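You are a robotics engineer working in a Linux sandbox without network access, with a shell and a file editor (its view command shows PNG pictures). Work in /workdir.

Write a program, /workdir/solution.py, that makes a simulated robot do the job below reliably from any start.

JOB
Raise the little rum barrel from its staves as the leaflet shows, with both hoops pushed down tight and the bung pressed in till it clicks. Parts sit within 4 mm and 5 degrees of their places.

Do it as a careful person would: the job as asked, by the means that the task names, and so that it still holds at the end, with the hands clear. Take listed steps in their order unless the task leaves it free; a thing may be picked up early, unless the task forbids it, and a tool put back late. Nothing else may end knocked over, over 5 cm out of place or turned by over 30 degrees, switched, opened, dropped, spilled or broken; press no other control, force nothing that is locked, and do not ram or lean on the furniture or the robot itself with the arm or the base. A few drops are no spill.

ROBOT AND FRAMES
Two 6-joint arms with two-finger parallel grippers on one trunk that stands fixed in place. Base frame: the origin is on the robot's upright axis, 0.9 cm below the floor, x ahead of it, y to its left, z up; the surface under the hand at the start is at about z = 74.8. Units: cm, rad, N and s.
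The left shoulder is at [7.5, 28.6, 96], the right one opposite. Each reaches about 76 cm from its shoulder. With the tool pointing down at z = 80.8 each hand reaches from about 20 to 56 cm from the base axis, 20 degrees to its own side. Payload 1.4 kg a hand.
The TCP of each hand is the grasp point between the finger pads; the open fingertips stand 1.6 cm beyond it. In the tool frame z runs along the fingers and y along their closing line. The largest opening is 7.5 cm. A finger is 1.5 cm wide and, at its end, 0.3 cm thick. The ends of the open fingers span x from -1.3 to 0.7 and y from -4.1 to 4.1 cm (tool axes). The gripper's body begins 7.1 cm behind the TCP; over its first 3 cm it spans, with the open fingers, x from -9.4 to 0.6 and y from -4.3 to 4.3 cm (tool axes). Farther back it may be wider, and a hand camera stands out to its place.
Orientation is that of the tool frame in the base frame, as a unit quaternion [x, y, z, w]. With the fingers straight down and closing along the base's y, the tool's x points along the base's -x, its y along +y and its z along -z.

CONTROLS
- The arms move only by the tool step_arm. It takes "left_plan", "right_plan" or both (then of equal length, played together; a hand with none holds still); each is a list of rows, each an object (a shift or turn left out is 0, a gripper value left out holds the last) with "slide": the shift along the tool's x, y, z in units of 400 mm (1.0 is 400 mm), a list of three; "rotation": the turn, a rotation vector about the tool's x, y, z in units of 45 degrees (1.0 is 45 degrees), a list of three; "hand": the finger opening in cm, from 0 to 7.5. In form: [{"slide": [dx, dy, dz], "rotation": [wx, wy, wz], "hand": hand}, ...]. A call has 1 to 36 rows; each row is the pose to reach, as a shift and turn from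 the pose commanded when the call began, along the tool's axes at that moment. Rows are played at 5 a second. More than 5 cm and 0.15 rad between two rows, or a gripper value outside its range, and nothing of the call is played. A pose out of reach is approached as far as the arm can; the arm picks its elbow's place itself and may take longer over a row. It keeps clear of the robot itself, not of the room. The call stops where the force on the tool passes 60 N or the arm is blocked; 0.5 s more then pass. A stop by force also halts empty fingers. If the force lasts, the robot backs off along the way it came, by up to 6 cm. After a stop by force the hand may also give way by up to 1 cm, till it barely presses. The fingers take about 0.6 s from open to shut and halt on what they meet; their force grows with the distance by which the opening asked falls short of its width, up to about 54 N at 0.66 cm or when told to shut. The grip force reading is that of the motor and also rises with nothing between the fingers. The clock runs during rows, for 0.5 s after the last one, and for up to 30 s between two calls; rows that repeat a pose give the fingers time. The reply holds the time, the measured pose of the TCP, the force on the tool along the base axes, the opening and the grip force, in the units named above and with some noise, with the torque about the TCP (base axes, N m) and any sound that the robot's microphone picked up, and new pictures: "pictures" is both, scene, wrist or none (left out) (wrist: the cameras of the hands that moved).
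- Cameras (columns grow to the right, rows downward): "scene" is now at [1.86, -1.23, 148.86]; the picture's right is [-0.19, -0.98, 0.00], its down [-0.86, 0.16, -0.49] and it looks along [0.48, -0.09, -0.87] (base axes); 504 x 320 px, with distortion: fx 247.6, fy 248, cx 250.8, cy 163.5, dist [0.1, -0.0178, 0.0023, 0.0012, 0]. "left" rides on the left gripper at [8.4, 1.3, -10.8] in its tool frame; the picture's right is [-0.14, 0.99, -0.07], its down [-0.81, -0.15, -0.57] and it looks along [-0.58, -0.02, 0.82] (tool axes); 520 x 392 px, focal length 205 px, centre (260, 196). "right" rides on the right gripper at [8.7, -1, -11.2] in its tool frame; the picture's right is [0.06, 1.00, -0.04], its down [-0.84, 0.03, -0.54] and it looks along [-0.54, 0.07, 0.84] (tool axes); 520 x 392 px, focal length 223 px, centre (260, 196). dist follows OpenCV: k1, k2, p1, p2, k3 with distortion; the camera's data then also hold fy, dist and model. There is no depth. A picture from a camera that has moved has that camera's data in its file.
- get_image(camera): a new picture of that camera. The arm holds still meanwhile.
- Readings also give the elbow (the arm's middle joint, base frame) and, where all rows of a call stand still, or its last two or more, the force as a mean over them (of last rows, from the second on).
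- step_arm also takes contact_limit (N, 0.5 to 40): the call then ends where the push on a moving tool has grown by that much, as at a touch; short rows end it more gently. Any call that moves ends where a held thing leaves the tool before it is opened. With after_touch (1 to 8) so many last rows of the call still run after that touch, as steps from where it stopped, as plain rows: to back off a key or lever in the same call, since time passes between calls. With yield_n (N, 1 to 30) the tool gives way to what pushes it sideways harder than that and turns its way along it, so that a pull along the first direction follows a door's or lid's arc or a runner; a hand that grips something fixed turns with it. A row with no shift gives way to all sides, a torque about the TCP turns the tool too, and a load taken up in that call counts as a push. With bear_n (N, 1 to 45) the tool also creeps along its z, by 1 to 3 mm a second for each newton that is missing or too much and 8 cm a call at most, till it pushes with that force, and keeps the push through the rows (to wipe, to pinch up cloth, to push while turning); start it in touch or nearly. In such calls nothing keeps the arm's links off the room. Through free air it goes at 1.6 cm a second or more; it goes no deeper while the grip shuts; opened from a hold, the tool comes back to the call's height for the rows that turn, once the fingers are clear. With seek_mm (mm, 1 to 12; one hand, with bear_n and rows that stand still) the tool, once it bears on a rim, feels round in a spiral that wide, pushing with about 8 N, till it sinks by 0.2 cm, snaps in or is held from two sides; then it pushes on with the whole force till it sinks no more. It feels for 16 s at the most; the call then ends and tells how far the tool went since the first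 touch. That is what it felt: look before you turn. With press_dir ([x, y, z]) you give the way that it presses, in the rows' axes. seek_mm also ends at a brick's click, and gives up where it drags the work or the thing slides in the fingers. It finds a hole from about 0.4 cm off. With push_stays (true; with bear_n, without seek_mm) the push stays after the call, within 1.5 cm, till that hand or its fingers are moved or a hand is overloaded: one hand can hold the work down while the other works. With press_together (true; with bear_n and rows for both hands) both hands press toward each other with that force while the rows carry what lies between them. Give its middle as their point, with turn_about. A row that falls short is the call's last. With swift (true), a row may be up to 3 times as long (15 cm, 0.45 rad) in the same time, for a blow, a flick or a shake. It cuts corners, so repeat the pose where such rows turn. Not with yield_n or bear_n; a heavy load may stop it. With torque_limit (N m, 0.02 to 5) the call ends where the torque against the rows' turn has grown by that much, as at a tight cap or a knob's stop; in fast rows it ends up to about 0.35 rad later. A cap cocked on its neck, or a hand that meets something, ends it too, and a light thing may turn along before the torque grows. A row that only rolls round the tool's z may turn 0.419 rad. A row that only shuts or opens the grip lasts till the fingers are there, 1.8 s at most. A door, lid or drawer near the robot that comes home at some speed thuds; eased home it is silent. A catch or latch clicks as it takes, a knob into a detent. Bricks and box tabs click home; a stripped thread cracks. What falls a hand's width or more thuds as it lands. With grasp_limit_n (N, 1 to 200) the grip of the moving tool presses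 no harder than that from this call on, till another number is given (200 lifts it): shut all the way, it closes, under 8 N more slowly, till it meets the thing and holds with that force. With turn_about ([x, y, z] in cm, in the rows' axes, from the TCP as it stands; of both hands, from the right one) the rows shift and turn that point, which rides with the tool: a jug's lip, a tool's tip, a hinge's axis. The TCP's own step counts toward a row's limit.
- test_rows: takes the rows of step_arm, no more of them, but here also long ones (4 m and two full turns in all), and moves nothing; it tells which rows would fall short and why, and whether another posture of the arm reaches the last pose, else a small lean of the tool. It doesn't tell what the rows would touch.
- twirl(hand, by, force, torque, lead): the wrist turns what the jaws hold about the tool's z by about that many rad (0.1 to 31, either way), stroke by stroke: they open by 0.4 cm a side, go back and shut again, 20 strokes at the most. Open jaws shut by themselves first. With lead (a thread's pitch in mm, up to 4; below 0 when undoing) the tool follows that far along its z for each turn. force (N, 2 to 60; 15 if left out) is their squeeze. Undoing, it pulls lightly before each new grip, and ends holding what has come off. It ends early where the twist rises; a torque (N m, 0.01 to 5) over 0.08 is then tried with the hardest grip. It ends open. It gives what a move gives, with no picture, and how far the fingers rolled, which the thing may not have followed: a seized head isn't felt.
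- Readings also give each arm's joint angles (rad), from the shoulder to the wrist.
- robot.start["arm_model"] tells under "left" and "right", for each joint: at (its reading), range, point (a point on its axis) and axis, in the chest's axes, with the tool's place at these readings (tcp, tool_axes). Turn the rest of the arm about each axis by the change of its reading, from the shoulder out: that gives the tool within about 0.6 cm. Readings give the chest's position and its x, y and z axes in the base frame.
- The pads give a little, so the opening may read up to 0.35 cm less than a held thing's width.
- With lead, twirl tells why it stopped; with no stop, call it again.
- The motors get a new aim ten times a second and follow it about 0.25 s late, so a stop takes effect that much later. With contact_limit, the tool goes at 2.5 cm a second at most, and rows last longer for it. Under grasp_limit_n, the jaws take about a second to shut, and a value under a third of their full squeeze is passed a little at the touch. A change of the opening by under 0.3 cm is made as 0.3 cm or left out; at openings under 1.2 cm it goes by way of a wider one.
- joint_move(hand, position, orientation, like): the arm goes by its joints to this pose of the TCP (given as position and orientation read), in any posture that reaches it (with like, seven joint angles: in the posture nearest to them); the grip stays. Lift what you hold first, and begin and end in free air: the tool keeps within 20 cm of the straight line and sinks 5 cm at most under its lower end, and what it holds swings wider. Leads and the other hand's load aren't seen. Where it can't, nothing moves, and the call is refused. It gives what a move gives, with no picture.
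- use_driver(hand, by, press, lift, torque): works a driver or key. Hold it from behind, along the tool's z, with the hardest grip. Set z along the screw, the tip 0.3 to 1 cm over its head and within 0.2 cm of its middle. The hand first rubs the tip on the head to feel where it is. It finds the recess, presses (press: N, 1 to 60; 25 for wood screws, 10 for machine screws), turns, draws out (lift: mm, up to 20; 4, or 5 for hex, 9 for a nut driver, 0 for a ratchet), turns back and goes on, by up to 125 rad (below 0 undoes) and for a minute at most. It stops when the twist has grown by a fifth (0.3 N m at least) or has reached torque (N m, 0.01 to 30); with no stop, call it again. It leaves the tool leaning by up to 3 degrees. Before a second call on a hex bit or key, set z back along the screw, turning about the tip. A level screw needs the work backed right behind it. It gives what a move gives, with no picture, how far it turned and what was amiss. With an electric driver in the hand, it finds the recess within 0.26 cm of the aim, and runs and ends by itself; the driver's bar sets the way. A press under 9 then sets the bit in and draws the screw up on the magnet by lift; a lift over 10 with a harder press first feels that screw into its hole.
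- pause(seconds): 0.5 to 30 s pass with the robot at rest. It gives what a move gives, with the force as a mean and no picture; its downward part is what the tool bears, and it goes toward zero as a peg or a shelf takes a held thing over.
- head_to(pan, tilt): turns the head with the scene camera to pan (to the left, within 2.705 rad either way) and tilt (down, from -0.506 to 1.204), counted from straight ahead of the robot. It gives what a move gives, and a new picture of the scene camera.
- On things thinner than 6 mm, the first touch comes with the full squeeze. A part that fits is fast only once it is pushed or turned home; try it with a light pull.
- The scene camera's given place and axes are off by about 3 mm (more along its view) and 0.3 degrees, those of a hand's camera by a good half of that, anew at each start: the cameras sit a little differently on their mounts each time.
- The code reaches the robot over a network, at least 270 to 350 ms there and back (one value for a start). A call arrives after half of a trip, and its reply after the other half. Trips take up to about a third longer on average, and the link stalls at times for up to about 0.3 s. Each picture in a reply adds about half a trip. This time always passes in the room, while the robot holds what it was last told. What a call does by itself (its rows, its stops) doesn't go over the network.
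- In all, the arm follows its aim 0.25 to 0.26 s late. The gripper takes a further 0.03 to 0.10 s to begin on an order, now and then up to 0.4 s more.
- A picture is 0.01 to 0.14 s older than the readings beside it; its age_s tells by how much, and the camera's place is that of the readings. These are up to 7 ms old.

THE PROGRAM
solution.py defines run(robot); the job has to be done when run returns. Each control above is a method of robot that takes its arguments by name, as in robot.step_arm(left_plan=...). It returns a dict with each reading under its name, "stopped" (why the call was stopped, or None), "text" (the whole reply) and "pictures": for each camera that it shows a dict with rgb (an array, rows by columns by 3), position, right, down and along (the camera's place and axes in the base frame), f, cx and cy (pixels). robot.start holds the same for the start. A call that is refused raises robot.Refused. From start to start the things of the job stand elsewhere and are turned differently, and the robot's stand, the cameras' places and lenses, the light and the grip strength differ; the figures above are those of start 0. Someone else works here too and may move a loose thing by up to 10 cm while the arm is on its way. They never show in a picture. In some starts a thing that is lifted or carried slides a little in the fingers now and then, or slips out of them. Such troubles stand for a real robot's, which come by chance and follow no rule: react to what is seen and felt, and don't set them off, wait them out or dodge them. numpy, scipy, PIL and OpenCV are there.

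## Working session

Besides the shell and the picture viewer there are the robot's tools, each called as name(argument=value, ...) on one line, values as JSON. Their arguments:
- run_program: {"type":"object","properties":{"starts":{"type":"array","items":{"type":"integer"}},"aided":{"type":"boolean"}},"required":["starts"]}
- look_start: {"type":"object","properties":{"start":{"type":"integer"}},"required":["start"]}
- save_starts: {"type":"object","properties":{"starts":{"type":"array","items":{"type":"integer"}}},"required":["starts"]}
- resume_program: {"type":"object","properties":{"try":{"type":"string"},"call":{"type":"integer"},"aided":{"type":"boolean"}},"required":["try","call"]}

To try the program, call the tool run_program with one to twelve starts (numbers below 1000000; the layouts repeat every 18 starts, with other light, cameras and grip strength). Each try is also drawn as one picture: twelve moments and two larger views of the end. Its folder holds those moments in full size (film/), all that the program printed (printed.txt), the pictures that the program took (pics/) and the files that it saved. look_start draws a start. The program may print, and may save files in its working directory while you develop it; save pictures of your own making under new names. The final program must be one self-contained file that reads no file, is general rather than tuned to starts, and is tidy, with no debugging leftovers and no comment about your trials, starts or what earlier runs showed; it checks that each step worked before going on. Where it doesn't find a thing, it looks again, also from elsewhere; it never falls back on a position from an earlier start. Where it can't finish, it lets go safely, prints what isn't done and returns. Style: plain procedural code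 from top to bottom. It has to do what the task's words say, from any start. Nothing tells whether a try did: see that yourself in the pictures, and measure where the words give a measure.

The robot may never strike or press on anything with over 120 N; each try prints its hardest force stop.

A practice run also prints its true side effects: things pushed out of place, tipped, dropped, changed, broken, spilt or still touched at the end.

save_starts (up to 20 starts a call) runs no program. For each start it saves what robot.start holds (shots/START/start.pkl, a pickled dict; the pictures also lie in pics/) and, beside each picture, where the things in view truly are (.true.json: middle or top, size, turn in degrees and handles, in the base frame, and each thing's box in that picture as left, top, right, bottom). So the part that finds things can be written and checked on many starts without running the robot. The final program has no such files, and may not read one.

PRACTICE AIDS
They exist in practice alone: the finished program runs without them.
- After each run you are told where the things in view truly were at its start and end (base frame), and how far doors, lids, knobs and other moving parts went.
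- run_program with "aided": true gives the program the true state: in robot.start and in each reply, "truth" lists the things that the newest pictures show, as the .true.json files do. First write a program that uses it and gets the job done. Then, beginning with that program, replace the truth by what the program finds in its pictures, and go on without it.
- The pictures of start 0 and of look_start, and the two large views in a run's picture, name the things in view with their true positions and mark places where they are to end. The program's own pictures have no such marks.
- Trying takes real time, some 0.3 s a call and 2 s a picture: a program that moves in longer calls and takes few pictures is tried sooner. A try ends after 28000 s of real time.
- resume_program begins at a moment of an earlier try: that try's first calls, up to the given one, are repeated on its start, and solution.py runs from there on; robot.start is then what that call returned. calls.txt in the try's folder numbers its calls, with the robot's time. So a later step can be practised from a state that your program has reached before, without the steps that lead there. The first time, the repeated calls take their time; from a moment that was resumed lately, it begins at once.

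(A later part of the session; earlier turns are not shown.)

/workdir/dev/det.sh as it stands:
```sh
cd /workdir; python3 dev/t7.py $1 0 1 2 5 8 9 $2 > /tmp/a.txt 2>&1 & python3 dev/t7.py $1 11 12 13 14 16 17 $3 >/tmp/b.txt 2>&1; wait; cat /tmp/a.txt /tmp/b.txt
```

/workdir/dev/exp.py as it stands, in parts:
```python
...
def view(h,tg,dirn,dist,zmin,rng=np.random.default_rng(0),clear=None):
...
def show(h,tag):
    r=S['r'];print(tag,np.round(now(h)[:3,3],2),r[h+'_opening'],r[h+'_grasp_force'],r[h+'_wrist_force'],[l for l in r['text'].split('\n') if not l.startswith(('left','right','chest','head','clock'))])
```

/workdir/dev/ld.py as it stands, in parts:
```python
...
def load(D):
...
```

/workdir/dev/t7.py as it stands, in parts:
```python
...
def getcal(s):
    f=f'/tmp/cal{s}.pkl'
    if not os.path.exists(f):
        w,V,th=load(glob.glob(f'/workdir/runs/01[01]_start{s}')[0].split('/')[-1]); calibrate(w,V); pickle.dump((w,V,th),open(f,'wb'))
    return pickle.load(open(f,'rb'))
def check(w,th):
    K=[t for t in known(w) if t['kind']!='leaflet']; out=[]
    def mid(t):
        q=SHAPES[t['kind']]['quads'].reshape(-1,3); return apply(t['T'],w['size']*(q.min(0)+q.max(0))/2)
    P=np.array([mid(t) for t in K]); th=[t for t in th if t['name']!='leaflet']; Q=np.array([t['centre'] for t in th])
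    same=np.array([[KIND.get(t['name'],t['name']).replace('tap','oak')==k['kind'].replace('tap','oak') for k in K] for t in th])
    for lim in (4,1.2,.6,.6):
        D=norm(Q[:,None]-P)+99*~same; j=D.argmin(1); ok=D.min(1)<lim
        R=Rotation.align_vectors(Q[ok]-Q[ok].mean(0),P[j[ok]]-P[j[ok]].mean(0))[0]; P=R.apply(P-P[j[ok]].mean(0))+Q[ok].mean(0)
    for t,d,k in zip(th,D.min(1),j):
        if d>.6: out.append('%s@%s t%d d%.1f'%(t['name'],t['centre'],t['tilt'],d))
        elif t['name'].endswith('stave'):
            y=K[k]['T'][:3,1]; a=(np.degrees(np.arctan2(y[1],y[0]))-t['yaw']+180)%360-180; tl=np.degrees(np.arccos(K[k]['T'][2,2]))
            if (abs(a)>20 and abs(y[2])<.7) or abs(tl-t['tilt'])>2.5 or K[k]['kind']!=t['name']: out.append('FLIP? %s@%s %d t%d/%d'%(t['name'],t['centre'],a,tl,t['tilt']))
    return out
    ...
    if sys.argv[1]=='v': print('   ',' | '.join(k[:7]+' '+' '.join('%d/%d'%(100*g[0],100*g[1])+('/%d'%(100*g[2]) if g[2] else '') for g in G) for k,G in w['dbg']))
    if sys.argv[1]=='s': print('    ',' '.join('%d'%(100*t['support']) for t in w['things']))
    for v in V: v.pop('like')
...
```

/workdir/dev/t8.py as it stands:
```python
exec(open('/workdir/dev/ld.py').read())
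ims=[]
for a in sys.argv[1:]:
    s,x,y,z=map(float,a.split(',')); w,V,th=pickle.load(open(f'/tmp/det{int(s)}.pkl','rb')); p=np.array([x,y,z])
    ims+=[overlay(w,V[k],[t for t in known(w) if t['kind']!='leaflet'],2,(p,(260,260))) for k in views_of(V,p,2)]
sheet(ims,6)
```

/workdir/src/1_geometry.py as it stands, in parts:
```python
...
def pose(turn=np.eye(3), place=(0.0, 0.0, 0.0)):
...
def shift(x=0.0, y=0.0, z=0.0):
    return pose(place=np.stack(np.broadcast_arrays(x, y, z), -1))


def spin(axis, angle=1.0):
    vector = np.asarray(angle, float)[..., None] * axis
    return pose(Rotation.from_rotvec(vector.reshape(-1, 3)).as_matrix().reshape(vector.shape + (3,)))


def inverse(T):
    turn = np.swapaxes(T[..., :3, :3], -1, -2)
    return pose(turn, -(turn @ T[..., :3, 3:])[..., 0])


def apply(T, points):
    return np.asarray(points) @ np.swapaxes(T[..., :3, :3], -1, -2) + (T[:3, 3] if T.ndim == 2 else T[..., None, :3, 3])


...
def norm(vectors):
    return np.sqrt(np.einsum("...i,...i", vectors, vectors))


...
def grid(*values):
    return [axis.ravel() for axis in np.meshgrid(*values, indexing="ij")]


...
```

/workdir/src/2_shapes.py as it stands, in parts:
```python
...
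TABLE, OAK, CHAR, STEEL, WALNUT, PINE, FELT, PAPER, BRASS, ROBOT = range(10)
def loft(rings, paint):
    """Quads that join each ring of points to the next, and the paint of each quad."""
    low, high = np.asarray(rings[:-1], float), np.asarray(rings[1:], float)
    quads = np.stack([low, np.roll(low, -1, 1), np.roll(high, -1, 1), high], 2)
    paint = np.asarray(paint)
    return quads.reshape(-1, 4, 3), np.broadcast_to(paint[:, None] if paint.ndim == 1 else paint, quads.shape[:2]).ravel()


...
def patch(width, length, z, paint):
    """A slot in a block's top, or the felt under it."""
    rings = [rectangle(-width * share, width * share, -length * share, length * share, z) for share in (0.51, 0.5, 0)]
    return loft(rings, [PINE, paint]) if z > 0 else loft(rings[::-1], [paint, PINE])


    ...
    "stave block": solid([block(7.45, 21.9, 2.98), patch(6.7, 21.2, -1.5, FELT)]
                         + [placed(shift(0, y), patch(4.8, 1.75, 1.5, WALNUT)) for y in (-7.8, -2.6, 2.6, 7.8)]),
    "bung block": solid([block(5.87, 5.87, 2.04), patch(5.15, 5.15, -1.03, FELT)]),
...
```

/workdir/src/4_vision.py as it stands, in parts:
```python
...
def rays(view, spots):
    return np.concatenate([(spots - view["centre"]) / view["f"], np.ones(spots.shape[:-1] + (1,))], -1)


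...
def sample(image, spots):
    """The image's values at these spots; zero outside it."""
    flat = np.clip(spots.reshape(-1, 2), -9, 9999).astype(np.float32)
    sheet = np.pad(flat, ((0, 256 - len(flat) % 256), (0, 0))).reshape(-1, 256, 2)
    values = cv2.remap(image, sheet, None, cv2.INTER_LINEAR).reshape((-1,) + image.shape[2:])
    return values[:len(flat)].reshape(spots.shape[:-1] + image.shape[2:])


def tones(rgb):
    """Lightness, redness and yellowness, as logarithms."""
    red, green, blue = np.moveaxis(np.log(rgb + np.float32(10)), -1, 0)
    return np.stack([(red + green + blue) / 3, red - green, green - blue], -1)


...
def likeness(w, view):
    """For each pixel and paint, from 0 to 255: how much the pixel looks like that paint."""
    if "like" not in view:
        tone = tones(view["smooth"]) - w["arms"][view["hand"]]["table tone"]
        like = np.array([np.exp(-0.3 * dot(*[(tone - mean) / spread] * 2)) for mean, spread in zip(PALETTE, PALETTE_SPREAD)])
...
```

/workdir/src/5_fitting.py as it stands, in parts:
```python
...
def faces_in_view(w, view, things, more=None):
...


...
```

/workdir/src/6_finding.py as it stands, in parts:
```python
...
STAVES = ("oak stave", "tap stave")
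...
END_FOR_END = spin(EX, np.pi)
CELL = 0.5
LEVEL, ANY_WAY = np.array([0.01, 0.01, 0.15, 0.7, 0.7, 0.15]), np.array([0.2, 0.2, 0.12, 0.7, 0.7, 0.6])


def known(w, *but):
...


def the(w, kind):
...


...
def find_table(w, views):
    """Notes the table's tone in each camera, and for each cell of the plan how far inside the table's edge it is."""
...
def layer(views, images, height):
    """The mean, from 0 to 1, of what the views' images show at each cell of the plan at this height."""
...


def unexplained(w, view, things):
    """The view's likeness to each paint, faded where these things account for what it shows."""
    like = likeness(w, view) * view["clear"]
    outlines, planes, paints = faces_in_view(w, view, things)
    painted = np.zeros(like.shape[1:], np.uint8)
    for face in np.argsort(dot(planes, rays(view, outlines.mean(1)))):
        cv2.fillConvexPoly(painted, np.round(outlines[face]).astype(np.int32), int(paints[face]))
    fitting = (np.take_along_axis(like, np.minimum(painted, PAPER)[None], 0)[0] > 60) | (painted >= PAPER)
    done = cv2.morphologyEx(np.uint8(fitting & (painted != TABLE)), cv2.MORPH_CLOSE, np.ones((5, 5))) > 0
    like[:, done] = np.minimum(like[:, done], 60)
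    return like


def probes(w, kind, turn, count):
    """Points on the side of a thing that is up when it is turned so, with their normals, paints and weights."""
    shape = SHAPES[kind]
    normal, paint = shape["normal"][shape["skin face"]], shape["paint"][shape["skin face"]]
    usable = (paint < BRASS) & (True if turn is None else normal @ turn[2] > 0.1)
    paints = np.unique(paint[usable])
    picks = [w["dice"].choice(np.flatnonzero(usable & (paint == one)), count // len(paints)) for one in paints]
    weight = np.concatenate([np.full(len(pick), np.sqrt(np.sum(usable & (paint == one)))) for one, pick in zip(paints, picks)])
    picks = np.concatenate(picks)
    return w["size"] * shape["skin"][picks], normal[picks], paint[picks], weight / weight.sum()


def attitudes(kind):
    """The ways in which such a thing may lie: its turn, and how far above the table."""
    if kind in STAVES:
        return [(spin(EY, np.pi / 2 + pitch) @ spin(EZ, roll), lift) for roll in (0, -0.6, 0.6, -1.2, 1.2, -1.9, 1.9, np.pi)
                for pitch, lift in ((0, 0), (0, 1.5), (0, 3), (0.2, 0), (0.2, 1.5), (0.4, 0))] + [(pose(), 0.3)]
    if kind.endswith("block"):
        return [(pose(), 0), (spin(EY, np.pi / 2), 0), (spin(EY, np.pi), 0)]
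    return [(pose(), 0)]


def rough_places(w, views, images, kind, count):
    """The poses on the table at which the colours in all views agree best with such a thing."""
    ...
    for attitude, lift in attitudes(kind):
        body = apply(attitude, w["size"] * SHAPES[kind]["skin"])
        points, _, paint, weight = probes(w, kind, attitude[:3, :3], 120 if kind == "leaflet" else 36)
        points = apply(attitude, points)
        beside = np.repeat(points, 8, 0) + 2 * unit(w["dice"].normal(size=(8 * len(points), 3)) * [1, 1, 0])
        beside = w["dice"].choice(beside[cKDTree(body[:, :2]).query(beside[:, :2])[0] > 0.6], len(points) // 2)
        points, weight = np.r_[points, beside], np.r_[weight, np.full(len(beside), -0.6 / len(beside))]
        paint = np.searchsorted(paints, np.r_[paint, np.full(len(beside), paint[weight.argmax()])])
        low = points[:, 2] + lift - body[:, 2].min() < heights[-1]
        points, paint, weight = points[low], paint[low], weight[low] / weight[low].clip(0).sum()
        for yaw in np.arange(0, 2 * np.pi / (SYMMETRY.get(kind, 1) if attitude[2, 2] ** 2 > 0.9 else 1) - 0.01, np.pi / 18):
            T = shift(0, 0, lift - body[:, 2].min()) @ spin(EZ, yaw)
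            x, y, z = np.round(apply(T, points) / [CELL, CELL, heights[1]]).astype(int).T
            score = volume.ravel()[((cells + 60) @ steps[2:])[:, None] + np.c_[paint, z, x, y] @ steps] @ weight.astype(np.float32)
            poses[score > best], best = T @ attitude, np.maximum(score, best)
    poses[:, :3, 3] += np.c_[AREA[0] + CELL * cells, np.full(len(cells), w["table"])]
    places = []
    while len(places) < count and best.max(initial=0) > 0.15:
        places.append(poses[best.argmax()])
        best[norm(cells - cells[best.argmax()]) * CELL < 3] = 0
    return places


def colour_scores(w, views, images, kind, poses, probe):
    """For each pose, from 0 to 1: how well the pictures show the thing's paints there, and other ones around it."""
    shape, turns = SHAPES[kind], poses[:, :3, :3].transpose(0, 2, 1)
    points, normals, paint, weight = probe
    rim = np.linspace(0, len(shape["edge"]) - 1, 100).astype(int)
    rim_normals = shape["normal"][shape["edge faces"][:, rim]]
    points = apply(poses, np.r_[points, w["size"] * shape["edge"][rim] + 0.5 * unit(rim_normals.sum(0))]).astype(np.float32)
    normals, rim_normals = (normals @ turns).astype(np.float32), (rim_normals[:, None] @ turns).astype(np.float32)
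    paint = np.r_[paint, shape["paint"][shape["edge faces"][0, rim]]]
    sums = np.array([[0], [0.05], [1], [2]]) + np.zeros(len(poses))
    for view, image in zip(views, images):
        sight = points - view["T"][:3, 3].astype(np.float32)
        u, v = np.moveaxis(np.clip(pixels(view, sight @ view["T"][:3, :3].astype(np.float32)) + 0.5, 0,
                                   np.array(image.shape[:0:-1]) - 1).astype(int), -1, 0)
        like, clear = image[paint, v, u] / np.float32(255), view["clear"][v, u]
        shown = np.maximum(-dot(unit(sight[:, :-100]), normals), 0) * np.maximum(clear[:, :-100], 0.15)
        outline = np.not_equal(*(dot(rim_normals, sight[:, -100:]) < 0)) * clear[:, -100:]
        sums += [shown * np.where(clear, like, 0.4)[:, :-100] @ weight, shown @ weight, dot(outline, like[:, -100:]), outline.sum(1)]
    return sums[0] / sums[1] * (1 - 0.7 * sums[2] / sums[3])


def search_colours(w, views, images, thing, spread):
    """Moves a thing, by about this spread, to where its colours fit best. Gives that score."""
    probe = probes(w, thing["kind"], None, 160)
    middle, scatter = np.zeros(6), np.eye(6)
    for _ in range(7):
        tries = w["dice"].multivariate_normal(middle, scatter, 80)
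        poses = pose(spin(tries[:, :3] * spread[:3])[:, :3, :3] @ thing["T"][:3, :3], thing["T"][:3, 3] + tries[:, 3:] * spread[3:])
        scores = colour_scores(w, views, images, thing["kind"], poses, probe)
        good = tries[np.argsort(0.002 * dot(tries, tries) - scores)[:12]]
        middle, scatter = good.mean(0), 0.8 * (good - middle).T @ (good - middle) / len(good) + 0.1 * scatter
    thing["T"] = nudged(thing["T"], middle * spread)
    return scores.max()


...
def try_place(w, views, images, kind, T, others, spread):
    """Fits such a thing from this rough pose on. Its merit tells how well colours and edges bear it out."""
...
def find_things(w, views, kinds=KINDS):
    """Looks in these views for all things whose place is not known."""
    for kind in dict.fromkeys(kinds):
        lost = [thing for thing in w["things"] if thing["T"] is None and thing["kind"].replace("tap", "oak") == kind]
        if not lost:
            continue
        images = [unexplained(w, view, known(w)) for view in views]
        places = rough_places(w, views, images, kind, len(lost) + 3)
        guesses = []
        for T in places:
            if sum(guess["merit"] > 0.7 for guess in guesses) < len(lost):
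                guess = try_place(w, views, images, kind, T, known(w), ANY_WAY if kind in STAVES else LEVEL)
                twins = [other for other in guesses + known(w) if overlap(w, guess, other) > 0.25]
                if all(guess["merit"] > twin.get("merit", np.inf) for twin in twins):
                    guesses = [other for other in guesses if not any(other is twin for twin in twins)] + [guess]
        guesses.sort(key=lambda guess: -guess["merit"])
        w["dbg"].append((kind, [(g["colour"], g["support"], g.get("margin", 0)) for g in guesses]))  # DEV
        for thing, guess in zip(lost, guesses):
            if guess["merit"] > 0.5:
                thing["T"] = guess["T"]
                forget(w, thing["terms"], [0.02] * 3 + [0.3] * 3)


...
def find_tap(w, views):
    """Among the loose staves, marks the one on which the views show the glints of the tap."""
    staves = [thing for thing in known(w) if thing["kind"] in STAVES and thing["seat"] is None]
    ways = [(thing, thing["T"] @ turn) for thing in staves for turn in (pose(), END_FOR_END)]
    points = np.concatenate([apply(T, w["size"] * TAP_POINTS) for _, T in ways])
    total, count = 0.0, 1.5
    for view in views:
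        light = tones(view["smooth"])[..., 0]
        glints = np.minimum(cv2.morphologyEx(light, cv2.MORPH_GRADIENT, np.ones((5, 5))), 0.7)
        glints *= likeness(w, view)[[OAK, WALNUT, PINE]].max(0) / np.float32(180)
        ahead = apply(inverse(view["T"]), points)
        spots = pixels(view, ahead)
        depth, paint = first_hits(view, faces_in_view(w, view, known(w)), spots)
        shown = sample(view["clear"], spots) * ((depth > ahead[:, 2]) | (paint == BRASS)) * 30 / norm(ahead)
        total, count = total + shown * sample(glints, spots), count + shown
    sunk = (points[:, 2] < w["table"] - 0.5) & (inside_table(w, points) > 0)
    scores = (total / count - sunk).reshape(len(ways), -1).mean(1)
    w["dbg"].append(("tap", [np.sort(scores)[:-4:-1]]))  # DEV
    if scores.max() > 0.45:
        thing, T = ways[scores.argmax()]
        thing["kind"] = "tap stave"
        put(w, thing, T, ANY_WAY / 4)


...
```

run_program(starts=[3,4,6,7,10,15], aided=true)

```text
start 3: the program ran to its end; ended at 51 s after 34 calls; force stops 0; side effects: none; picture: runs/011_start3/film.png
truly, at the start (base frame, cm): barrel foot middle [45.2, 3.3, 76.9], turned 6.0 degrees; tap stave middle [31.6, 22.2, 82.9], turned -88.0 degrees; oak stave middle [22.5, 21.7, 75.6], turned 93.0 degrees; oak stave middle [57.3, 33.4, 75.6], turned -56.0 degrees; oak stave middle [60.8, 19.5, 75.5], turned -14.0 degrees; oak stave middle [26.4, -2.7, 75.5], turned -137.0 degrees; oak stave middle [25.1, -13.2, 75.6], turned -149.0 degrees; oak stave middle [56.3, 6.6, 75.5], turned -145.0 degrees; oak stave middle [60.0, -7.8, 75.5], turned 155.0 degrees; wide hoop middle [50.0, -34.1, 75.3], turned 28.0 degrees; small hoop middle [36.1, 41.3, 75.1], turned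 -139.0 degrees; barrel head middle [25.2, 11.5, 75.6], turned -67.0 degrees; barrel bung middle [46.7, -20.2, 75.8], turned -70.0 degrees; stave block middle [43.2, -12.5, 75.9], turned -89.0 degrees; bung block middle [33.5, -29.3, 75.5], turned -59.0 degrees; stave block middle [42.3, 22.5, 75.9], turned -88.0 degrees
truly, at the end (base frame, cm): barrel foot middle [45.2, 3.3, 76.9], turned 6.0 degrees; tap stave middle [31.6, 22.2, 82.9], turned -88.0 degrees; oak stave middle [22.5, 21.7, 75.6], turned 93.0 degrees; oak stave middle [57.3, 33.4, 75.6], turned -56.0 degrees; oak stave middle [60.8, 19.5, 75.5], turned -14.0 degrees; oak stave middle [26.4, -2.7, 75.5], turned -137.0 degrees; oak stave middle [25.1, -13.2, 75.6], turned -149.0 degrees; oak stave middle [56.3, 6.6, 75.5], turned -145.0 degrees; oak stave middle [60.0, -7.8, 75.5], turned 155.0 degrees; wide hoop middle [50.0, -34.1, 75.3], turned 28.0 degrees; small hoop middle [36.1, 41.3, 75.1], turned -139.0 degrees; barrel head middle [25.2, 11.5, 75.6], turned -67.0 degrees; barrel bung middle [46.7, -20.2, 75.8], turned -70.0 degrees; bung block middle [33.5, -29.3, 75.5], turned -59.0 degrees; stave block middle [42.3, 22.5, 75.9], turned -88.0 degrees

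start 4: the program ran to its end; ended at 49 s after 34 calls; force stops 0; side effects: none; picture: runs/011_start4/film.png
truly, at the start (base frame, cm): barrel foot middle [43.8, 11.3, 76.3], turned -67.0 degrees; tap stave middle [24.6, 26.3, 76.4], turned -145.0 degrees; oak stave middle [58.1, 32.6, 75.0], turned -166.0 degrees; oak stave middle [47.2, 37.2, 75.0], turned 71.0 degrees; oak stave middle [33.2, 33.3, 75.0], turned 113.0 degrees; oak stave middle [25.9, -10.1, 75.0], turned 95.0 degrees; oak stave middle [64.2, -9.4, 75.0], turned -28.0 degrees; oak stave middle [55.1, -16.9, 75.0], turned 59.0 degrees; oak stave middle [60.6, 5.1, 75.0], turned -87.0 degrees; wide hoop middle [47.3, 55.5, 74.7], turned 83.0 degrees; small hoop middle [63.7, -29.0, 74.6], turned -114.0 degrees; barrel head middle [28.7, 9.4, 75.0], turned 103.0 degrees; barrel bung middle [44.5, -21.1, 75.2], turned -138.0 degrees; stave block middle [41.8, 27.4, 77.4], turned -82.0 degrees; bung block middle [36.3, -18.7, 74.9], turned -71.0 degrees; stave block middle [46.9, -7.1, 77.4], turned -81.0 degrees
truly, at the end (base frame, cm): barrel foot middle [43.8, 11.3, 76.3], turned -67.0 degrees; tap stave middle [24.6, 26.3, 76.4], turned -145.0 degrees; oak stave middle [58.1, 32.6, 75.0], turned -166.0 degrees; oak stave middle [47.2, 37.2, 75.0], turned 71.0 degrees; oak stave middle [33.2, 33.3, 75.0], turned 113.0 degrees; oak stave middle [25.9, -10.1, 75.0], turned 95.0 degrees; oak stave middle [64.2, -9.4, 75.0], turned -28.0 degrees; oak stave middle [55.1, -16.9, 75.0], turned 59.0 degrees; oak stave middle [60.6, 5.1, 75.0], turned -87.0 degrees; wide hoop middle [47.3, 55.5, 74.7], turned 83.0 degrees; small hoop middle [63.7, -29.0, 74.6], turned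 -114.0 degrees; barrel head middle [28.7, 9.4, 75.0], turned 103.0 degrees; barrel bung middle [44.5, -21.1, 75.2], turned -138.0 degrees; stave block middle [41.8, 27.4, 77.4], turned -82.0 degrees; bung block middle [36.3, -18.7, 74.9], turned -71.0 degrees

start 6: the program ran to its end; ended at 49 s after 34 calls; force stops 0; side effects: none; picture: runs/011_start6/film.png
truly, at the start (base frame, cm): barrel foot middle [55.9, -2.9, 77.4], turned -146.0 degrees; tap stave middle [37.1, -0.3, 78.2], turned 117.0 degrees; oak stave middle [52.6, 35.6, 76.0], turned -33.0 degrees; oak stave middle [61.2, 15.6, 76.0], turned -163.0 degrees; oak stave middle [51.6, 14.7, 83.6], turned -92.0 degrees; oak stave middle [46.2, -10.0, 76.0], turned -164.0 degrees; oak stave middle [29.5, -28.1, 76.0], turned 41.0 degrees; oak stave middle [31.6, -37.4, 76.0], turned -133.0 degrees; oak stave middle [34.8, -22.4, 76.0], turned 19.0 degrees; wide hoop middle [34.9, 28.8, 75.7], turned 108.0 degrees; small hoop middle [54.4, -35.5, 75.6], turned -32.0 degrees; barrel head middle [34.8, -6.8, 76.0], turned -75.0 degrees; barrel bung middle [40.8, -43.0, 76.3], turned -157.0 degrees; stave block middle [43.9, 14.9, 76.4], turned -92.0 degrees; bung block middle [41.4, -35.4, 75.9], turned -77.0 degrees; stave block middle [52.6, -21.9, 76.4], turned -87.0 degrees
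truly, at the end (base frame, cm): barrel foot middle [55.9, -2.9, 77.4], turned -146.0 degrees; tap stave middle [37.1, -0.3, 78.2], turned 117.0 degrees; oak stave middle [52.6, 35.6, 76.0], turned -33.0 degrees; oak stave middle [61.2, 15.6, 76.0], turned -163.0 degrees; oak stave middle [51.6, 14.7, 83.6], turned -92.0 degrees; oak stave middle [46.2, -10.0, 76.0], turned -164.0 degrees; oak stave middle [29.5, -28.1, 76.0], turned 41.0 degrees; oak stave middle [31.6, -37.4, 76.0], turned -133.0 degrees; oak stave middle [34.8, -22.4, 76.0], turned 19.0 degrees; wide hoop middle [34.9, 28.8, 75.7], turned 108.0 degrees; small hoop middle [54.4, -35.5, 75.6], turned -32.0 degrees; barrel head middle [34.8, -6.8, 76.0], turned -75.0 degrees; barrel bung middle [40.8, -43.0, 76.3], turned -157.0 degrees; bung block middle [41.4, -35.4, 75.9], turned -77.0 degrees

start 7: the program ran to its end; ended at 49 s after 34 calls; force stops 0; side effects: none; picture: runs/011_start7/film.png
truly, at the start (base frame, cm): barrel foot middle [50.9, -13.5, 77.0], turned -105.0 degrees; tap stave middle [39.3, 11.9, 77.3], turned -63.0 degrees; oak stave middle [67.5, 6.7, 75.7], turned 35.0 degrees; oak stave middle [31.8, -0.8, 75.7], turned -99.0 degrees; oak stave middle [61.6, 14.3, 75.7], turned 112.0 degrees; oak stave middle [65.7, -23.1, 75.7], turned 3.0 degrees; oak stave middle [35.5, -26.4, 75.7], turned 133.0 degrees; oak stave middle [63.3, -38.9, 75.7], turned 111.0 degrees; oak stave middle [26.4, -36.2, 75.7], turned 68.0 degrees; wide hoop middle [44.7, 23.3, 75.4], turned -154.0 degrees; small hoop middle [52.8, -52.1, 75.3], turned 111.0 degrees; barrel head middle [33.6, -11.2, 75.7], turned 124.0 degrees; barrel bung middle [36.8, -40.0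, 76.0], turned 110.0 degrees; stave block middle [48.1, -33.5, 76.1], turned -94.0 degrees; bung block middle [31.0, -45.2, 75.6], turned -60.0 degrees; stave block middle [50.3, 1.4, 76.1], turned -94.0 degrees
truly, at the end (base frame, cm): barrel foot middle [50.9, -13.5, 77.0], turned -105.0 degrees; tap stave middle [39.3, 11.9, 77.3], turned -63.0 degrees; oak stave middle [67.5, 6.7, 75.7], turned 35.0 degrees; oak stave middle [31.8, -0.8, 75.7], turned -99.0 degrees; oak stave middle [61.6, 14.3, 75.7], turned 112.0 degrees; oak stave middle [65.7, -23.1, 75.7], turned 3.0 degrees; oak stave middle [35.5, -26.4, 75.7], turned 133.0 degrees; oak stave middle [63.3, -38.9, 75.7], turned 111.0 degrees; oak stave middle [26.4, -36.2, 75.7], turned 68.0 degrees; wide hoop middle [44.7, 23.3, 75.4], turned -154.0 degrees; small hoop middle [52.8, -52.1, 75.3], turned 111.0 degrees; barrel head middle [33.6, -11.2, 75.7], turned 124.0 degrees; barrel bung middle [36.8, -40.0, 76.0], turned 110.0 degrees; bung block middle [31.0, -45.2, 75.6], turned -60.0 degrees; stave block middle [48.1, -33.5, 76.1], turned -94.0 degrees

start 10: the program ran to its end; ended at 50 s after 34 calls; force stops 0; side effects: none; picture: runs/011_start10/film.png
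truly, at the start (base frame, cm): barrel foot middle [49.9, -12.1, 76.8], turned -97.0 degrees; tap stave middle [30.3, 3.8, 77.1], turned 12.0 degrees; oak stave middle [63.7, -3.9, 75.4], turned -154.0 degrees; oak stave middle [65.4, 4.9, 75.4], turned -162.0 degrees; oak stave middle [42.0, 17.9, 75.4], turned -146.0 degrees; oak stave middle [26.3, -32.2, 75.4], turned 80.0 degrees; oak stave middle [63.0, -39.8, 75.4], turned 137.0 degrees; oak stave middle [62.5, -32.8, 75.4], turned 140.0 degrees; oak stave middle [33.2, -50.3, 75.4], turned -65.0 degrees; wide hoop middle [49.6, -43.3, 75.1], turned 90.0 degrees; small hoop middle [54.2, 20.8, 75.0], turned 177.0 degrees; barrel head middle [30.1, -13.8, 75.4], turned -13.0 degrees; barrel bung middle [29.8, -38.9, 75.7], turned 146.0 degrees; bung block middle [35.2, -42.2, 75.3], turned -94.0 degrees; stave block middle [46.8, -28.1, 75.8], turned 98.0 degrees; stave block middle [47.2, 3.6, 75.8], turned -90.0 degrees
truly, at the end (base frame, cm): barrel foot middle [49.9, -12.1, 76.8], turned -97.0 degrees; tap stave middle [30.3, 3.8, 77.1], turned 12.0 degrees; oak stave middle [63.7, -3.9, 75.4], turned -154.0 degrees; oak stave middle [65.4, 4.9, 75.4], turned -162.0 degrees; oak stave middle [42.0, 17.9, 75.4], turned -146.0 degrees; oak stave middle [26.3, -32.2, 75.4], turned 80.0 degrees; oak stave middle [63.0, -39.8, 75.4], turned 137.0 degrees; oak stave middle [62.5, -32.8, 75.4], turned 140.0 degrees; oak stave middle [33.2, -50.3, 75.4], turned -65.0 degrees; wide hoop middle [49.6, -43.3, 75.1], turned 90.0 degrees; small hoop middle [54.2, 20.8, 75.0], turned 177.0 degrees; barrel head middle [30.1, -13.8, 75.4], turned -13.0 degrees; barrel bung middle [29.8, -38.9, 75.7], turned 146.0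 degrees; bung block middle [35.2, -42.2, 75.3], turned -94.0 degrees; stave block middle [46.8, -28.1, 75.8], turned 98.0 degrees

start 15: the program ran to its end; ended at 47 s after 34 calls; force stops 0; side effects: none; picture: runs/011_start15/film.png
truly, at the start (base frame, cm): barrel foot middle [41.9, -1.6, 77.1], turned -103.0 degrees; tap stave middle [26.6, 26.9, 76.1], turned 136.0 degrees; oak stave middle [58.6, 0.5, 75.7], turned 178.0 degrees; oak stave middle [24.4, 10.5, 75.7], turned 77.0 degrees; oak stave middle [52.4, 25.6, 75.7], turned 76.0 degrees; oak stave middle [48.6, -28.1, 75.7], turned -57.0 degrees; oak stave middle [28.5, -41.9, 75.7], turned 41.0 degrees; oak stave middle [28.8, -12.8, 75.7], turned -95.0 degrees; oak stave middle [59.1, -29.3, 76.5], turned -152.0 degrees; wide hoop middle [47.8, -40.3, 75.4], turned -76.0 degrees; small hoop middle [42.5, 43.4, 75.3], turned 172.0 degrees; barrel head middle [27.3, -2.0, 75.7], turned -84.0 degrees; barrel bung middle [21.9, -15.8, 75.9], turned -93.0 degrees; bung block middle [35.4, -35.9, 75.6], turned -67.0 degrees; stave block middle [41.5, 20.3, 76.1], turned -111.0 degrees; stave block middle [45.1, -19.2, 76.1], turned -45.0 degrees
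truly, at the end (base frame, cm): barrel foot middle [41.9, -1.6, 77.1], turned -103.0 degrees; tap stave middle [26.6, 26.9, 76.1], turned 136.0 degrees; oak stave middle [58.6, 0.5, 75.7], turned 178.0 degrees; oak stave middle [24.4, 10.5, 75.7], turned 77.0 degrees; oak stave middle [52.4, 25.6, 75.7], turned 76.0 degrees; oak stave middle [48.6, -28.1, 75.7], turned -57.0 degrees; oak stave middle [28.5, -41.9, 75.7], turned 41.0 degrees; oak stave middle [28.8, -12.8, 75.7], turned -95.0 degrees; oak stave middle [59.1, -29.3, 76.5], turned -152.0 degrees; wide hoop middle [47.8, -40.3, 75.4], turned -76.0 degrees; small hoop middle [42.5, 43.4, 75.3], turned 172.0 degrees; barrel head middle [27.3, -2.0, 75.7], turned -84.0 degrees; barrel bung middle [21.9, -15.8, 75.9], turned -93.0 degrees; bung block middle [35.4, -35.9, 75.6], turned -67.0 degrees; stave block middle [41.5, 20.3, 76.1], turned -111.0 degrees
```

```bash
cd /workdir && python3 - <<'E'
s=open('/workdir/src/2_shapes.py').read()
s=s.replace("patch(4.8, 1.75, 1.5, WALNUT)) for y in (-7.8, -2.6, 2.6, 7.8)","patch(4.8, 1.5, 1.5, WALNUT)) for y in (-8.25, -2.75, 2.75, 8.25)")
s=s.replace("return loft(rings, [PINE, paint]) if","return loft(rings[1:], paint) if")
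open('/workdir/src/2_shapes.py','w').write(s)
s=open('/workdir/src/6_finding.py').read()
s=s.replace(" + [(pose(), 0.3)]","")
a=s.index("        low = points[:, 2] + lift"); b=s.index("        for yaw in np.arange(0, 2")
s=s[:a]+s[b:]
s=s.replace("np.c_[paint, z, x, y]","np.c_[paint, z.clip(0, len(heights) - 1), x, y]")
s=s.replace('''    places = []
    while len(places) < count and best.max(initial=0) > 0.15:
        places.append(poses[best.argmax()])
        best[norm(cells - cells[best.argmax()]) * CELL < 3] = 0
    return places
''','''    return list(poses[peaks(cells, best, 0.15, count)])


def peaks(cells, scores, least, count):
    chosen = []
    while len(chosen) < count and scores.max(initial=0) > least:
        chosen.append(scores.argmax())
        scores = scores * (norm(cells - cells[chosen[-1]]) * CELL > 3)
    return chosen


def standing_places(w, views, images):
    """Poses of staves that seem to stand on end."""
    wood = [image[[OAK, CHAR, WALNUT, FELT]].max(0) for image in images]
    tall = np.mean([cv2.dilate(layer(views, wood, w["table"] + height), np.ones((2, 2))) for height in (4, 7, 10, 13)], 0)
    cells, probe, places = np.argwhere(w["inside"] > 0.5), probes(w, "oak stave", None, 160), []
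    for cell in cells[peaks(cells, (tall - 0.5 * cv2.blur(tall, (21, 21)))[w["inside"] > 0.5], 0.35, 4)]:
        poses = shift(*AREA[0] + CELL * cell, w["table"] + 8.2) @ spin(EZ, np.arange(0, 6.2, 0.2)) @ shift(0.4)
        scores = colour_scores(w, views, images, "oak stave", poses, probe)
        places += [poses[scores.argmax()]] if scores.max() > 0.3 else []
    return places
''')
s=s.replace('''        guesses = []
''','''        if kind in STAVES:
            places = standing_places(w, views, images) + places
        guesses = []
''')
open('/workdir/src/6_finding.py','w').write(s)
E
python3 - <<'E'
__name__='x'
exec(open('/workdir/dev/t7.py').read())
w,V,th=getcal(0);w['dbg']=[];find_table(w,V);find_things(w,V,['oak stave']);print(np.array(w['dbg'][0][1]).T)
E
```

```text
[[0.78 0.79 0.75 0.69 0.7  0.69 0.74 0.59 0.5  0.46 0.49]
 [0.7  0.69 0.69 0.7  0.68 0.64 0.6  0.66 0.3  0.29 0.23]
 [0.   0.   0.   0.   0.   0.   0.   0.   0.   0.   0.  ]]
```

```bash
cd /workdir && sed -i 's/0 1 2 5 8 9 $2/0 1 2 3 4 5 6 7 8/; s/11 12 13 14 16 17 $3/9 10 11 12 13 14 15 16 17/' dev/det.sh && sed -i "s/for t in w\['things'\]))/for t in w['things']),'ends',np.sort(np.array(w['dbg'][-2][1])[:,0])[:3],'tap',w['dbg'][-1][1][0])/" dev/t7.py && sh dev/det.sh s
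```

```text
0 11s size 0.999 []
     81 0 94 92 92 97 90 90 90 86 84 83 86 96 78 82 93 ends [0.03 0.04 0.06] tap [0.5  0.32 0.21]
1 10s size 0.988 []
     87 0 94 93 95 95 92 89 83 84 79 77 82 96 80 80 91 ends [0.05 0.06 0.07] tap [0.55 0.05 0.  ]
2 12s size 0.986 []
     85 0 77 98 87 90 87 87 82 82 82 81 84 80 75 78 93 ends [0.02 0.02 0.04] tap [ 0.55  0.15 -0.75]
3 13s size 0.996 ['tap stave@[31.6, 22.2, 82.9] t2 d11.7']
     86 0 89 85 96 95 95 93 94 88 85 76 0 96 75 78 91 ends [0.03 0.04 0.04] tap [-0.81 -0.93 -0.93]
4 9s size 0.996 ['tap stave@[24.6, 26.3, 76.4] t90 d1.6', 'stave block@[41.8, 27.4, 77.4] t90 d2.8']
     85 0 87 66 95 91 89 90 91 82 85 86 78 96 65 83 94 ends [0.04 0.05 0.05] tap [ 0.43  0.1  -0.78]
5 11s size 0.987 ['stave block@[40.8, -26.9, 78.1] t90 d2.2']
     84 0 93 69 95 89 88 85 84 84 80 83 93 96 66 82 92 ends [0.02 0.03 0.03] tap [ 0.52  0.01 -0.8 ]
6 10s size 0.989 []
     86 0 96 89 93 90 96 89 92 86 77 89 82 88 83 75 86 ends [0.   0.04 0.04] tap [0.63 0.33 0.29]
7 11s size 1.003 ['tap stave@[39.3, 11.9, 77.3] t90 d1.7']
     90 0 95 97 96 91 95 89 88 92 83 98 96 96 77 80 93 ends [0.01 0.05 0.06] tap [ 0.36  0.15 -0.3 ]
8 13s size 0.990 ['oak stave@[69.7, 15.7, 75.7] t87 d11.3']
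     85 0 95 84 95 96 92 90 88 82 87 93 0 94 81 80 92 ends [0.04 0.06 0.07] tap [ 0.5  0.  -0.8]
9 10s size 1.001 []
     90 0 97 81 96 95 95 85 85 84 84 87 72 93 76 86 92 ends [0.   0.05 0.05] tap [ 0.5   0.12 -0.72]
10 15s size 0.998 ['barrel bung@[29.8, -38.9, 75.7] t0 d105.3']
     84 0 95 95 96 92 92 92 79 77 95 86 79 92 80 76 0 ends [0.01 0.02 0.03] tap [0.48 0.33 0.31]
11 13s size 0.987 ['tap stave@[35.2, 11.8, 82.8] t2 d1.8', 'oak stave@[48.9, -30.5, 76.0] t79 d1.4']
     88 0 93 85 94 93 96 90 84 85 88 73 43 96 82 77 93 ends [0.03 0.03 0.04] tap [0.35 0.31 0.17]
12 10s size 0.995 ['tap stave@[67.7, 13.7, 77.6] t90 d1.6', 'stave block@[53.6, 11.0, 78.4] t90 d2.6']
     82 0 89 65 92 90 90 88 89 90 87 84 81 78 80 59 93 ends [0.02 0.04 0.04] tap [0.26 0.15 0.13]
13 12s size 0.993 ['tap stave@[56.9, 14.1, 74.2] t109 d1.6']
     81 0 92 88 80 92 84 88 90 83 79 76 85 81 77 60 93 ends [0.03 0.03 0.04] tap [0.36 0.32 0.21]
14 14s size 0.990 ['tap stave@[51.5, 21.2, 82.8] t1 d16.5']
     90 0 90 85 93 92 87 82 87 78 80 92 0 98 75 81 94 ends [0.03 0.05 0.07] tap [-0.22 -0.75 -0.75]
15 14s size 0.994 ['barrel bung@[21.9, -15.8, 75.9] t0 d106.5']
     89 0 92 94 96 95 88 82 86 89 83 83 83 92 72 77 0 ends [0.   0.03 0.04] tap [0.46 0.08 0.07]
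16 17s size 0.995 ['oak stave@[42.3, 17.7, 82.4] t2 d16.2']
     84 0 85 88 94 88 95 90 87 77 73 84 0 84 77 65 91 ends [0.02 0.03 0.04] tap [0.5  0.31 0.22]
17 11s size 0.991 []
     88 0 96 90 95 85 90 87 88 90 81 83 70 97 83 81 93 ends [0.01 0.05 0.05] tap [0.56 0.25 0.24]
```

```bash
cd /workdir && python3 dev/t8.py 3,32,22,83 4,42,27,77 8,70,16,76 10,30,-39,76 15,22,-16,76 16,42,18,82 12,68,14,77 13,57,14,75 7,39,12,77; python3 - <<'E'
__name__='x'
exec(open('/workdir/dev/t7.py').read())
for s in (3,14,16,8,10,15):
    w,V,th=pickle.load(open(f'/tmp/det{s}.pkl','rb'));print(s,w['dbg'][-3][0],np.array(w['dbg'][-3][1]).ravel())
    im=[unexplained(w,v,known(w)) for v in V]
    if s in (3,14,16):
      wood = [image[[OAK, CHAR, WALNUT, FELT]].max(0) for image in im]
      tall = np.mean([cv2.dilate(layer(V, wood, w["table"] + height), np.ones((2, 2))) for height in (4, 7, 10, 13)], 0); sc=(tall - 0.5 * cv2.blur(tall, (21, 21)))[w["inside"] > 0.5]; cells=np.argwhere(w["inside"] > 0.5)
      print([(AREA[0]+CELL*cells[k],round(float(sc[k]),2)) for k in peaks(cells,sc,0,3)])
      for T in standing_places(w,V,im): g=try_place(w,V,im,'oak stave',T,known(w),ANY_WAY); print(g['T'][:3,3],g['colour'],g['support'])
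    else: print(np.array(rough_places(w,V,im,w['dbg'][-3][0],4))[:,:3,3].ravel())
E
```

```text
3 oak stave [0.44 0.24 0.   0.51 0.14 0.   0.49 0.12 0.   0.41 0.11 0.   0.42 0.11 0.   0.38 0.08 0.  ]
[(array([33. , 23.5]), 0.63), (array([ 30. , -55.5]), 0.53), (array([ 26.5, -55.5]), 0.53)]
[ 29.44 -56.61  82.22] 0.5291482705256166 0.11439738147092819
[ 26.45 -55.86  83.32] 0.41793242227453636 0.15842846916863795
[ 33.7  -56.82  83.09] 0.47986349961365027 0.11430243345463335
14 oak stave [0.46 0.13 0.   0.44 0.14 0.   0.28 0.12 0.  ]
[(array([51. , 22.5]), 0.65), (array([43.5, 60.5]), 0.52), (array([ 46.5, -59.5]), 0.51)]
[ 46.44 -59.22  82.35] 0.40645313233989794 0.15592149042713022
[ 53.45 -60.01  82.03] 0.4522014886244168 0.20960410394802423
16 oak stave [0.47 0.85 0.   0.42 0.47 0.   0.52 0.26 0.   0.54 0.18 0.   0.55 0.12 0.   0.51 0.09 0.  ]
[(array([41., 19.]), 0.59), (array([44. , 17.5]), 0.54), (array([ 39., -61.]), 0.49)]
[40.97 17.83 81.8 ] 0.44262690030417445 0.23345114929529073
[ 38.86 -59.53  81.58] 0.5011686855805241 0.10063253318431055
8 oak stave [0.3  0.44 0.  ]
[82.    6.   77.75 76.    5.   79.27 79.    7.   78.54 53.   15.   77.75]
10 bung []
[ 40.5  -27.5   73.87  46.   -27.    73.87  55.5  -13.5   73.87  46.5  -30.5   73.87]
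15 bung [0.44 0.33 0.   0.47 0.24 0.   0.41 0.22 0.  ]
[ 66.5   5.5  74.3  23.  -60.5  74.3  24.  -15.5  74.3  68.  -16.   74.3]
```

View /workdir/pics/m.png

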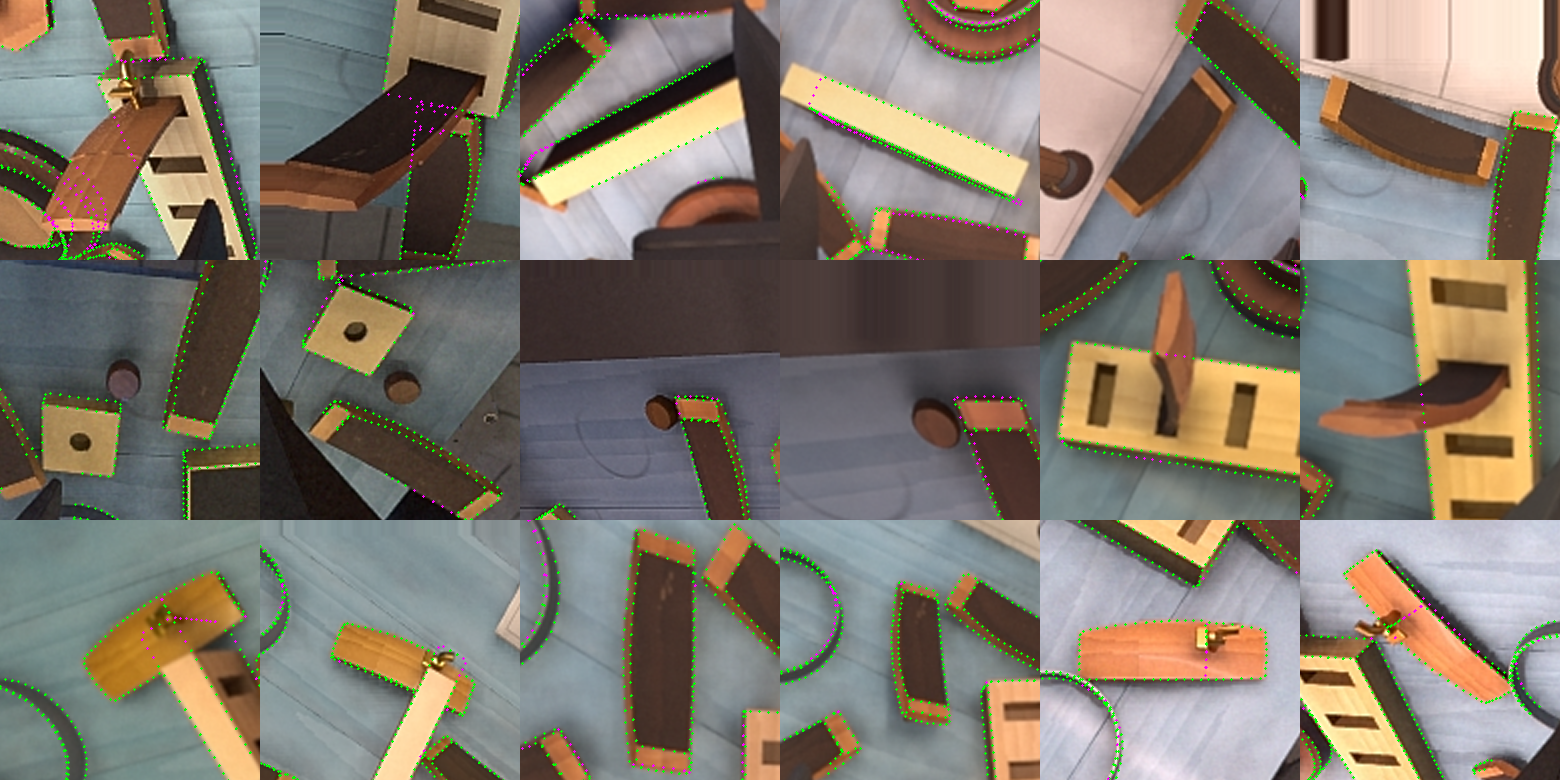

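```bash
cd /workdir && python3 - <<'E'
s=open('/workdir/src/6_finding.py').read()
a=s.index('def unexplained'); b=s.index('def probes')
s=s[:a]+'''def painted(w, view, things):
    """The paint that each pixel of the view should show."""
    outlines, planes, paints = faces_in_view(w, view, things)
    image = np.full(view["clear"].shape, TABLE, np.uint8)
    for face in np.argsort(dot(planes, rays(view, outlines.mean(1)))):
        cv2.fillConvexPoly(image, np.round(outlines[face]).astype(np.int32), int(paints[face]))
    return image


def unexplained(w, view, things, covered):
    """The view's likeness to each paint and, as a last layer, the pixels that these things don't account for.

    Where they may be covered, they account only for the pixels that have their colour."""
    like, paint = likeness(w, view), painted(w, view, things)
    done = paint != TABLE
    if covered:
        done &= (np.take_along_axis(like, np.minimum(paint, PAPER)[None], 0)[0] > 60) | (paint > PAPER)
    free = view["clear"] > cv2.morphologyEx(np.uint8(done), cv2.MORPH_CLOSE, np.ones((5, 5)))
    return np.r_[np.where(free, like, np.minimum(like, 70) * view["clear"]), free[None]]


'''+s[b:]
s=s.replace('''        like, clear = image[paint, v, u] / np.float32(255), view["clear"][v, u]
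''','''        like, clear = np.maximum(image[paint, v, u], image[shaded, v, u]) / np.float32(255), image[-1, v, u]
''').replace('''    sums = np.array([[0]''','''    shaded = np.where(np.pad(normals[..., 2] < 0.45, ((0, 0), (0, 100))), IN_SHADE[paint], paint)
    sums = np.array([[0]''').replace("np.where(clear, like, 0.4)","np.where(clear, like, 0.3)")
s=s.replace("CELL = 0.5\n","CELL = 0.5\nIN_SHADE = np.array([STEEL, WALNUT, FELT, FELT, FELT, WALNUT, FELT, PAPER])     # what each paint may look like there\n")
s=s.replace("unexplained(w, view, known(w))","unexplained(w, view, known(w), kind != \"bung\")")
s=s.replace("np.array([0.01, 0.01, 0.15, 0.7, 0.7, 0.15]), np.array([0.2, 0.2, 0.12, 0.7, 0.7, 0.6])","np.array([0.01, 0.01, 0.15, 1.2, 1.2, 0.15]), np.array([0.2, 0.2, 0.15, 0.8, 0.8, 0.6])").replace("for _ in range(7):","for _ in range(8):")
s=s.replace('''        poses = shift(*AREA[0] + CELL * cell, w["table"] + 8.2) @ spin(EZ, np.arange(0, 6.2, 0.2)) @ shift(0.4)
''','''        yaw, out, aside = grid(np.arange(0, 6.2, 0.3), [-0.3, 0.5, 1.3], [-1, 0, 1])
        poses = shift(*AREA[0] + CELL * cell, w["table"] + 8.2) @ spin(EZ, yaw) @ shift(out, aside)
''').replace('np.argwhere(w["inside"] > 0.5), probes','np.argwhere(w["inside"] > 2), probes').replace('[w["inside"] > 0.5], 0.35, 4)','[w["inside"] > 2], 0.42, 3)')
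a=s.index('        light = tones(view["smooth"])[..., 0]\n        glints'); b=s.index('        ahead = apply(inverse(view["T"]), points)\n        spots')
s=s[:a]+'''        behind, like = painted(w, view, known(w)), likeness(w, view) / np.float32(255)
        plain = view["clear"] * (cv2.morphologyEx(behind, cv2.MORPH_GRADIENT, np.ones((5, 5))) == 0)
        glints = np.minimum(2.5 * cv2.morphologyEx(tones(view["smooth"])[..., 0], cv2.MORPH_GRADIENT, np.ones((5, 5))), 1)
        glints *= np.minimum(1.5 * like[[OAK, WALNUT, PINE]].max(0), 1)
'''+s[b:]
s=s.replace('shown = sample(view["clear"], spots) * ((depth','shown = sample(plain, spots) * ((depth').replace('total, count = 0.0, 1.5','total, count = 0.0, 0.7').replace('if scores.max() > 0.45:\n        thing, T','if scores.max() > 0.2:\n        thing, T')
open('/workdir/src/6_finding.py','w').write(s)
s=open('/workdir/dev/t7.py').read()
s=s.replace("    P=np.array([mid(t) for t in K]); th=","    L=[t for t in th if t['name']=='leaflet'][0]; P=np.array([mid(t) for t in K]); P0=P.copy(); th=")
s=s.replace("    for t,d,k in zip(th,D.min(1),j):","    l=the(w,'leaflet')['T']; k=norm(P0-l[:3,3]).argmin(); out.append('%s'%np.round(apply(inverse(shift(*L['centre'])@spin(EZ,np.radians(L['yaw']+90))),l[:3,3]+P[k]-P0[k])[:2]+[L['size'][1]/2,0],1))\n    for t,d,k in zip(th,D.min(1),j):")
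open('/workdir/dev/t7.py','w').write(s)
E
sh dev/det.sh s
```

```text
0 13s size 0.999 ['[-0.4 -0. ]']
     81 0 94 92 91 89 91 90 86 84 87 90 84 96 78 81 93 ends [0.04 0.04 0.06] tap [0.71 0.36 0.29]
1 11s size 0.988 ['[-2.4 -2.9]']
     88 0 95 93 95 91 86 89 88 84 92 79 84 96 80 80 92 ends [0.04 0.06 0.06] tap [0.74 0.02 0.  ]
Traceback (most recent call last):
  File "/workdir/dev/t7.py", line 27, in <module>
    print(s,'%.0fs'%(time.time()-t),'size %.3f'%(w['size']*16.4/[t['size'][0] for t in th if t['name']=='barrel foot'][0]),check(w,th))
                                                                                                                           ~~~~~^^^^^^
  File "/workdir/dev/t7.py", line 12, in check
    L=[t for t in th if t['name']=='leaflet'][0]; P=np.array([mid(t) for t in K]); P0=P.copy(); th=[t for t in th if t['name']!='leaflet']; Q=np.array([t['centre'] for t in th])
      ~~~~~~~~~~~~~~~~~~~~~~~~~~~~~~~~~~~~~~~^^^
IndexError: list index out of range
9 15s size 1.001 ['[-1.9 -3.1]']
     90 0 97 81 96 95 95 84 85 85 93 80 84 93 75 87 92 ends [0.   0.05 0.06] tap [ 0.66  0.24 -0.83]
10 16s size 0.998 ['[-3.6 13.7]']
     85 0 95 94 96 92 95 92 77 81 91 92 80 92 81 77 91 ends [0.01 0.02 0.05] tap [0.72 0.39 0.38]
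11 15s size 0.987 ['[-1.3  1.4]', 'oak stave@[48.9, -30.5, 76.0] t79 d1.5']
     88 0 93 84 94 94 91 92 85 84 87 73 0 96 82 78 93 ends [0.04 0.04 0.05] tap [0.51 0.28 0.27]
12 12s size 0.996 ['[-1.7 -4.1]']
     82 0 89 87 92 90 85 89 84 89 87 83 78 78 80 58 93 ends [0.   0.04 0.04] tap [0.44 0.25 0.  ]
13 15s size 0.993 ['[-0.6 -3.3]']
     81 0 93 88 93 92 95 84 88 83 79 76 84 82 77 60 93 ends [0.03 0.03 0.05] tap [0.5  0.44 0.29]
14 11s size 0.990 ['[-2. -7.]']
     90 0 90 92 93 92 91 88 88 92 86 87 92 98 79 81 93 ends [0.03 0.06 0.06] tap [ 0.6   0.23 -0.32]
15 15s size 0.994 ['[ 0.1 16.3]']
     89 0 91 94 95 88 82 82 86 93 90 90 77 93 72 77 87 ends [0.   0.05 0.05] tap [0.68 0.14 0.09]
16 19s size 0.995 ['[-0.4  4.1]', 'stave block@[40.4, 16.9, 75.3] t0 d3.3']
     84 0 85 62 94 92 90 72 77 85 95 78 87 85 77 66 91 ends [0.02 0.02 0.03] tap [0.73 0.38 0.34]
17 17s size 0.991 ['[-0.4  0.7]', 'oak stave@[30.7, -16.4, 75.7] t77 d1.2', 'stave block@[47.4, -21.7, 75.4] t0 d8.1']
     89 0 96 64 98 85 90 89 80 81 69 81 62 97 83 81 92 ends [0.01 0.04 0.05] tap [0.76 0.44 0.38]
```

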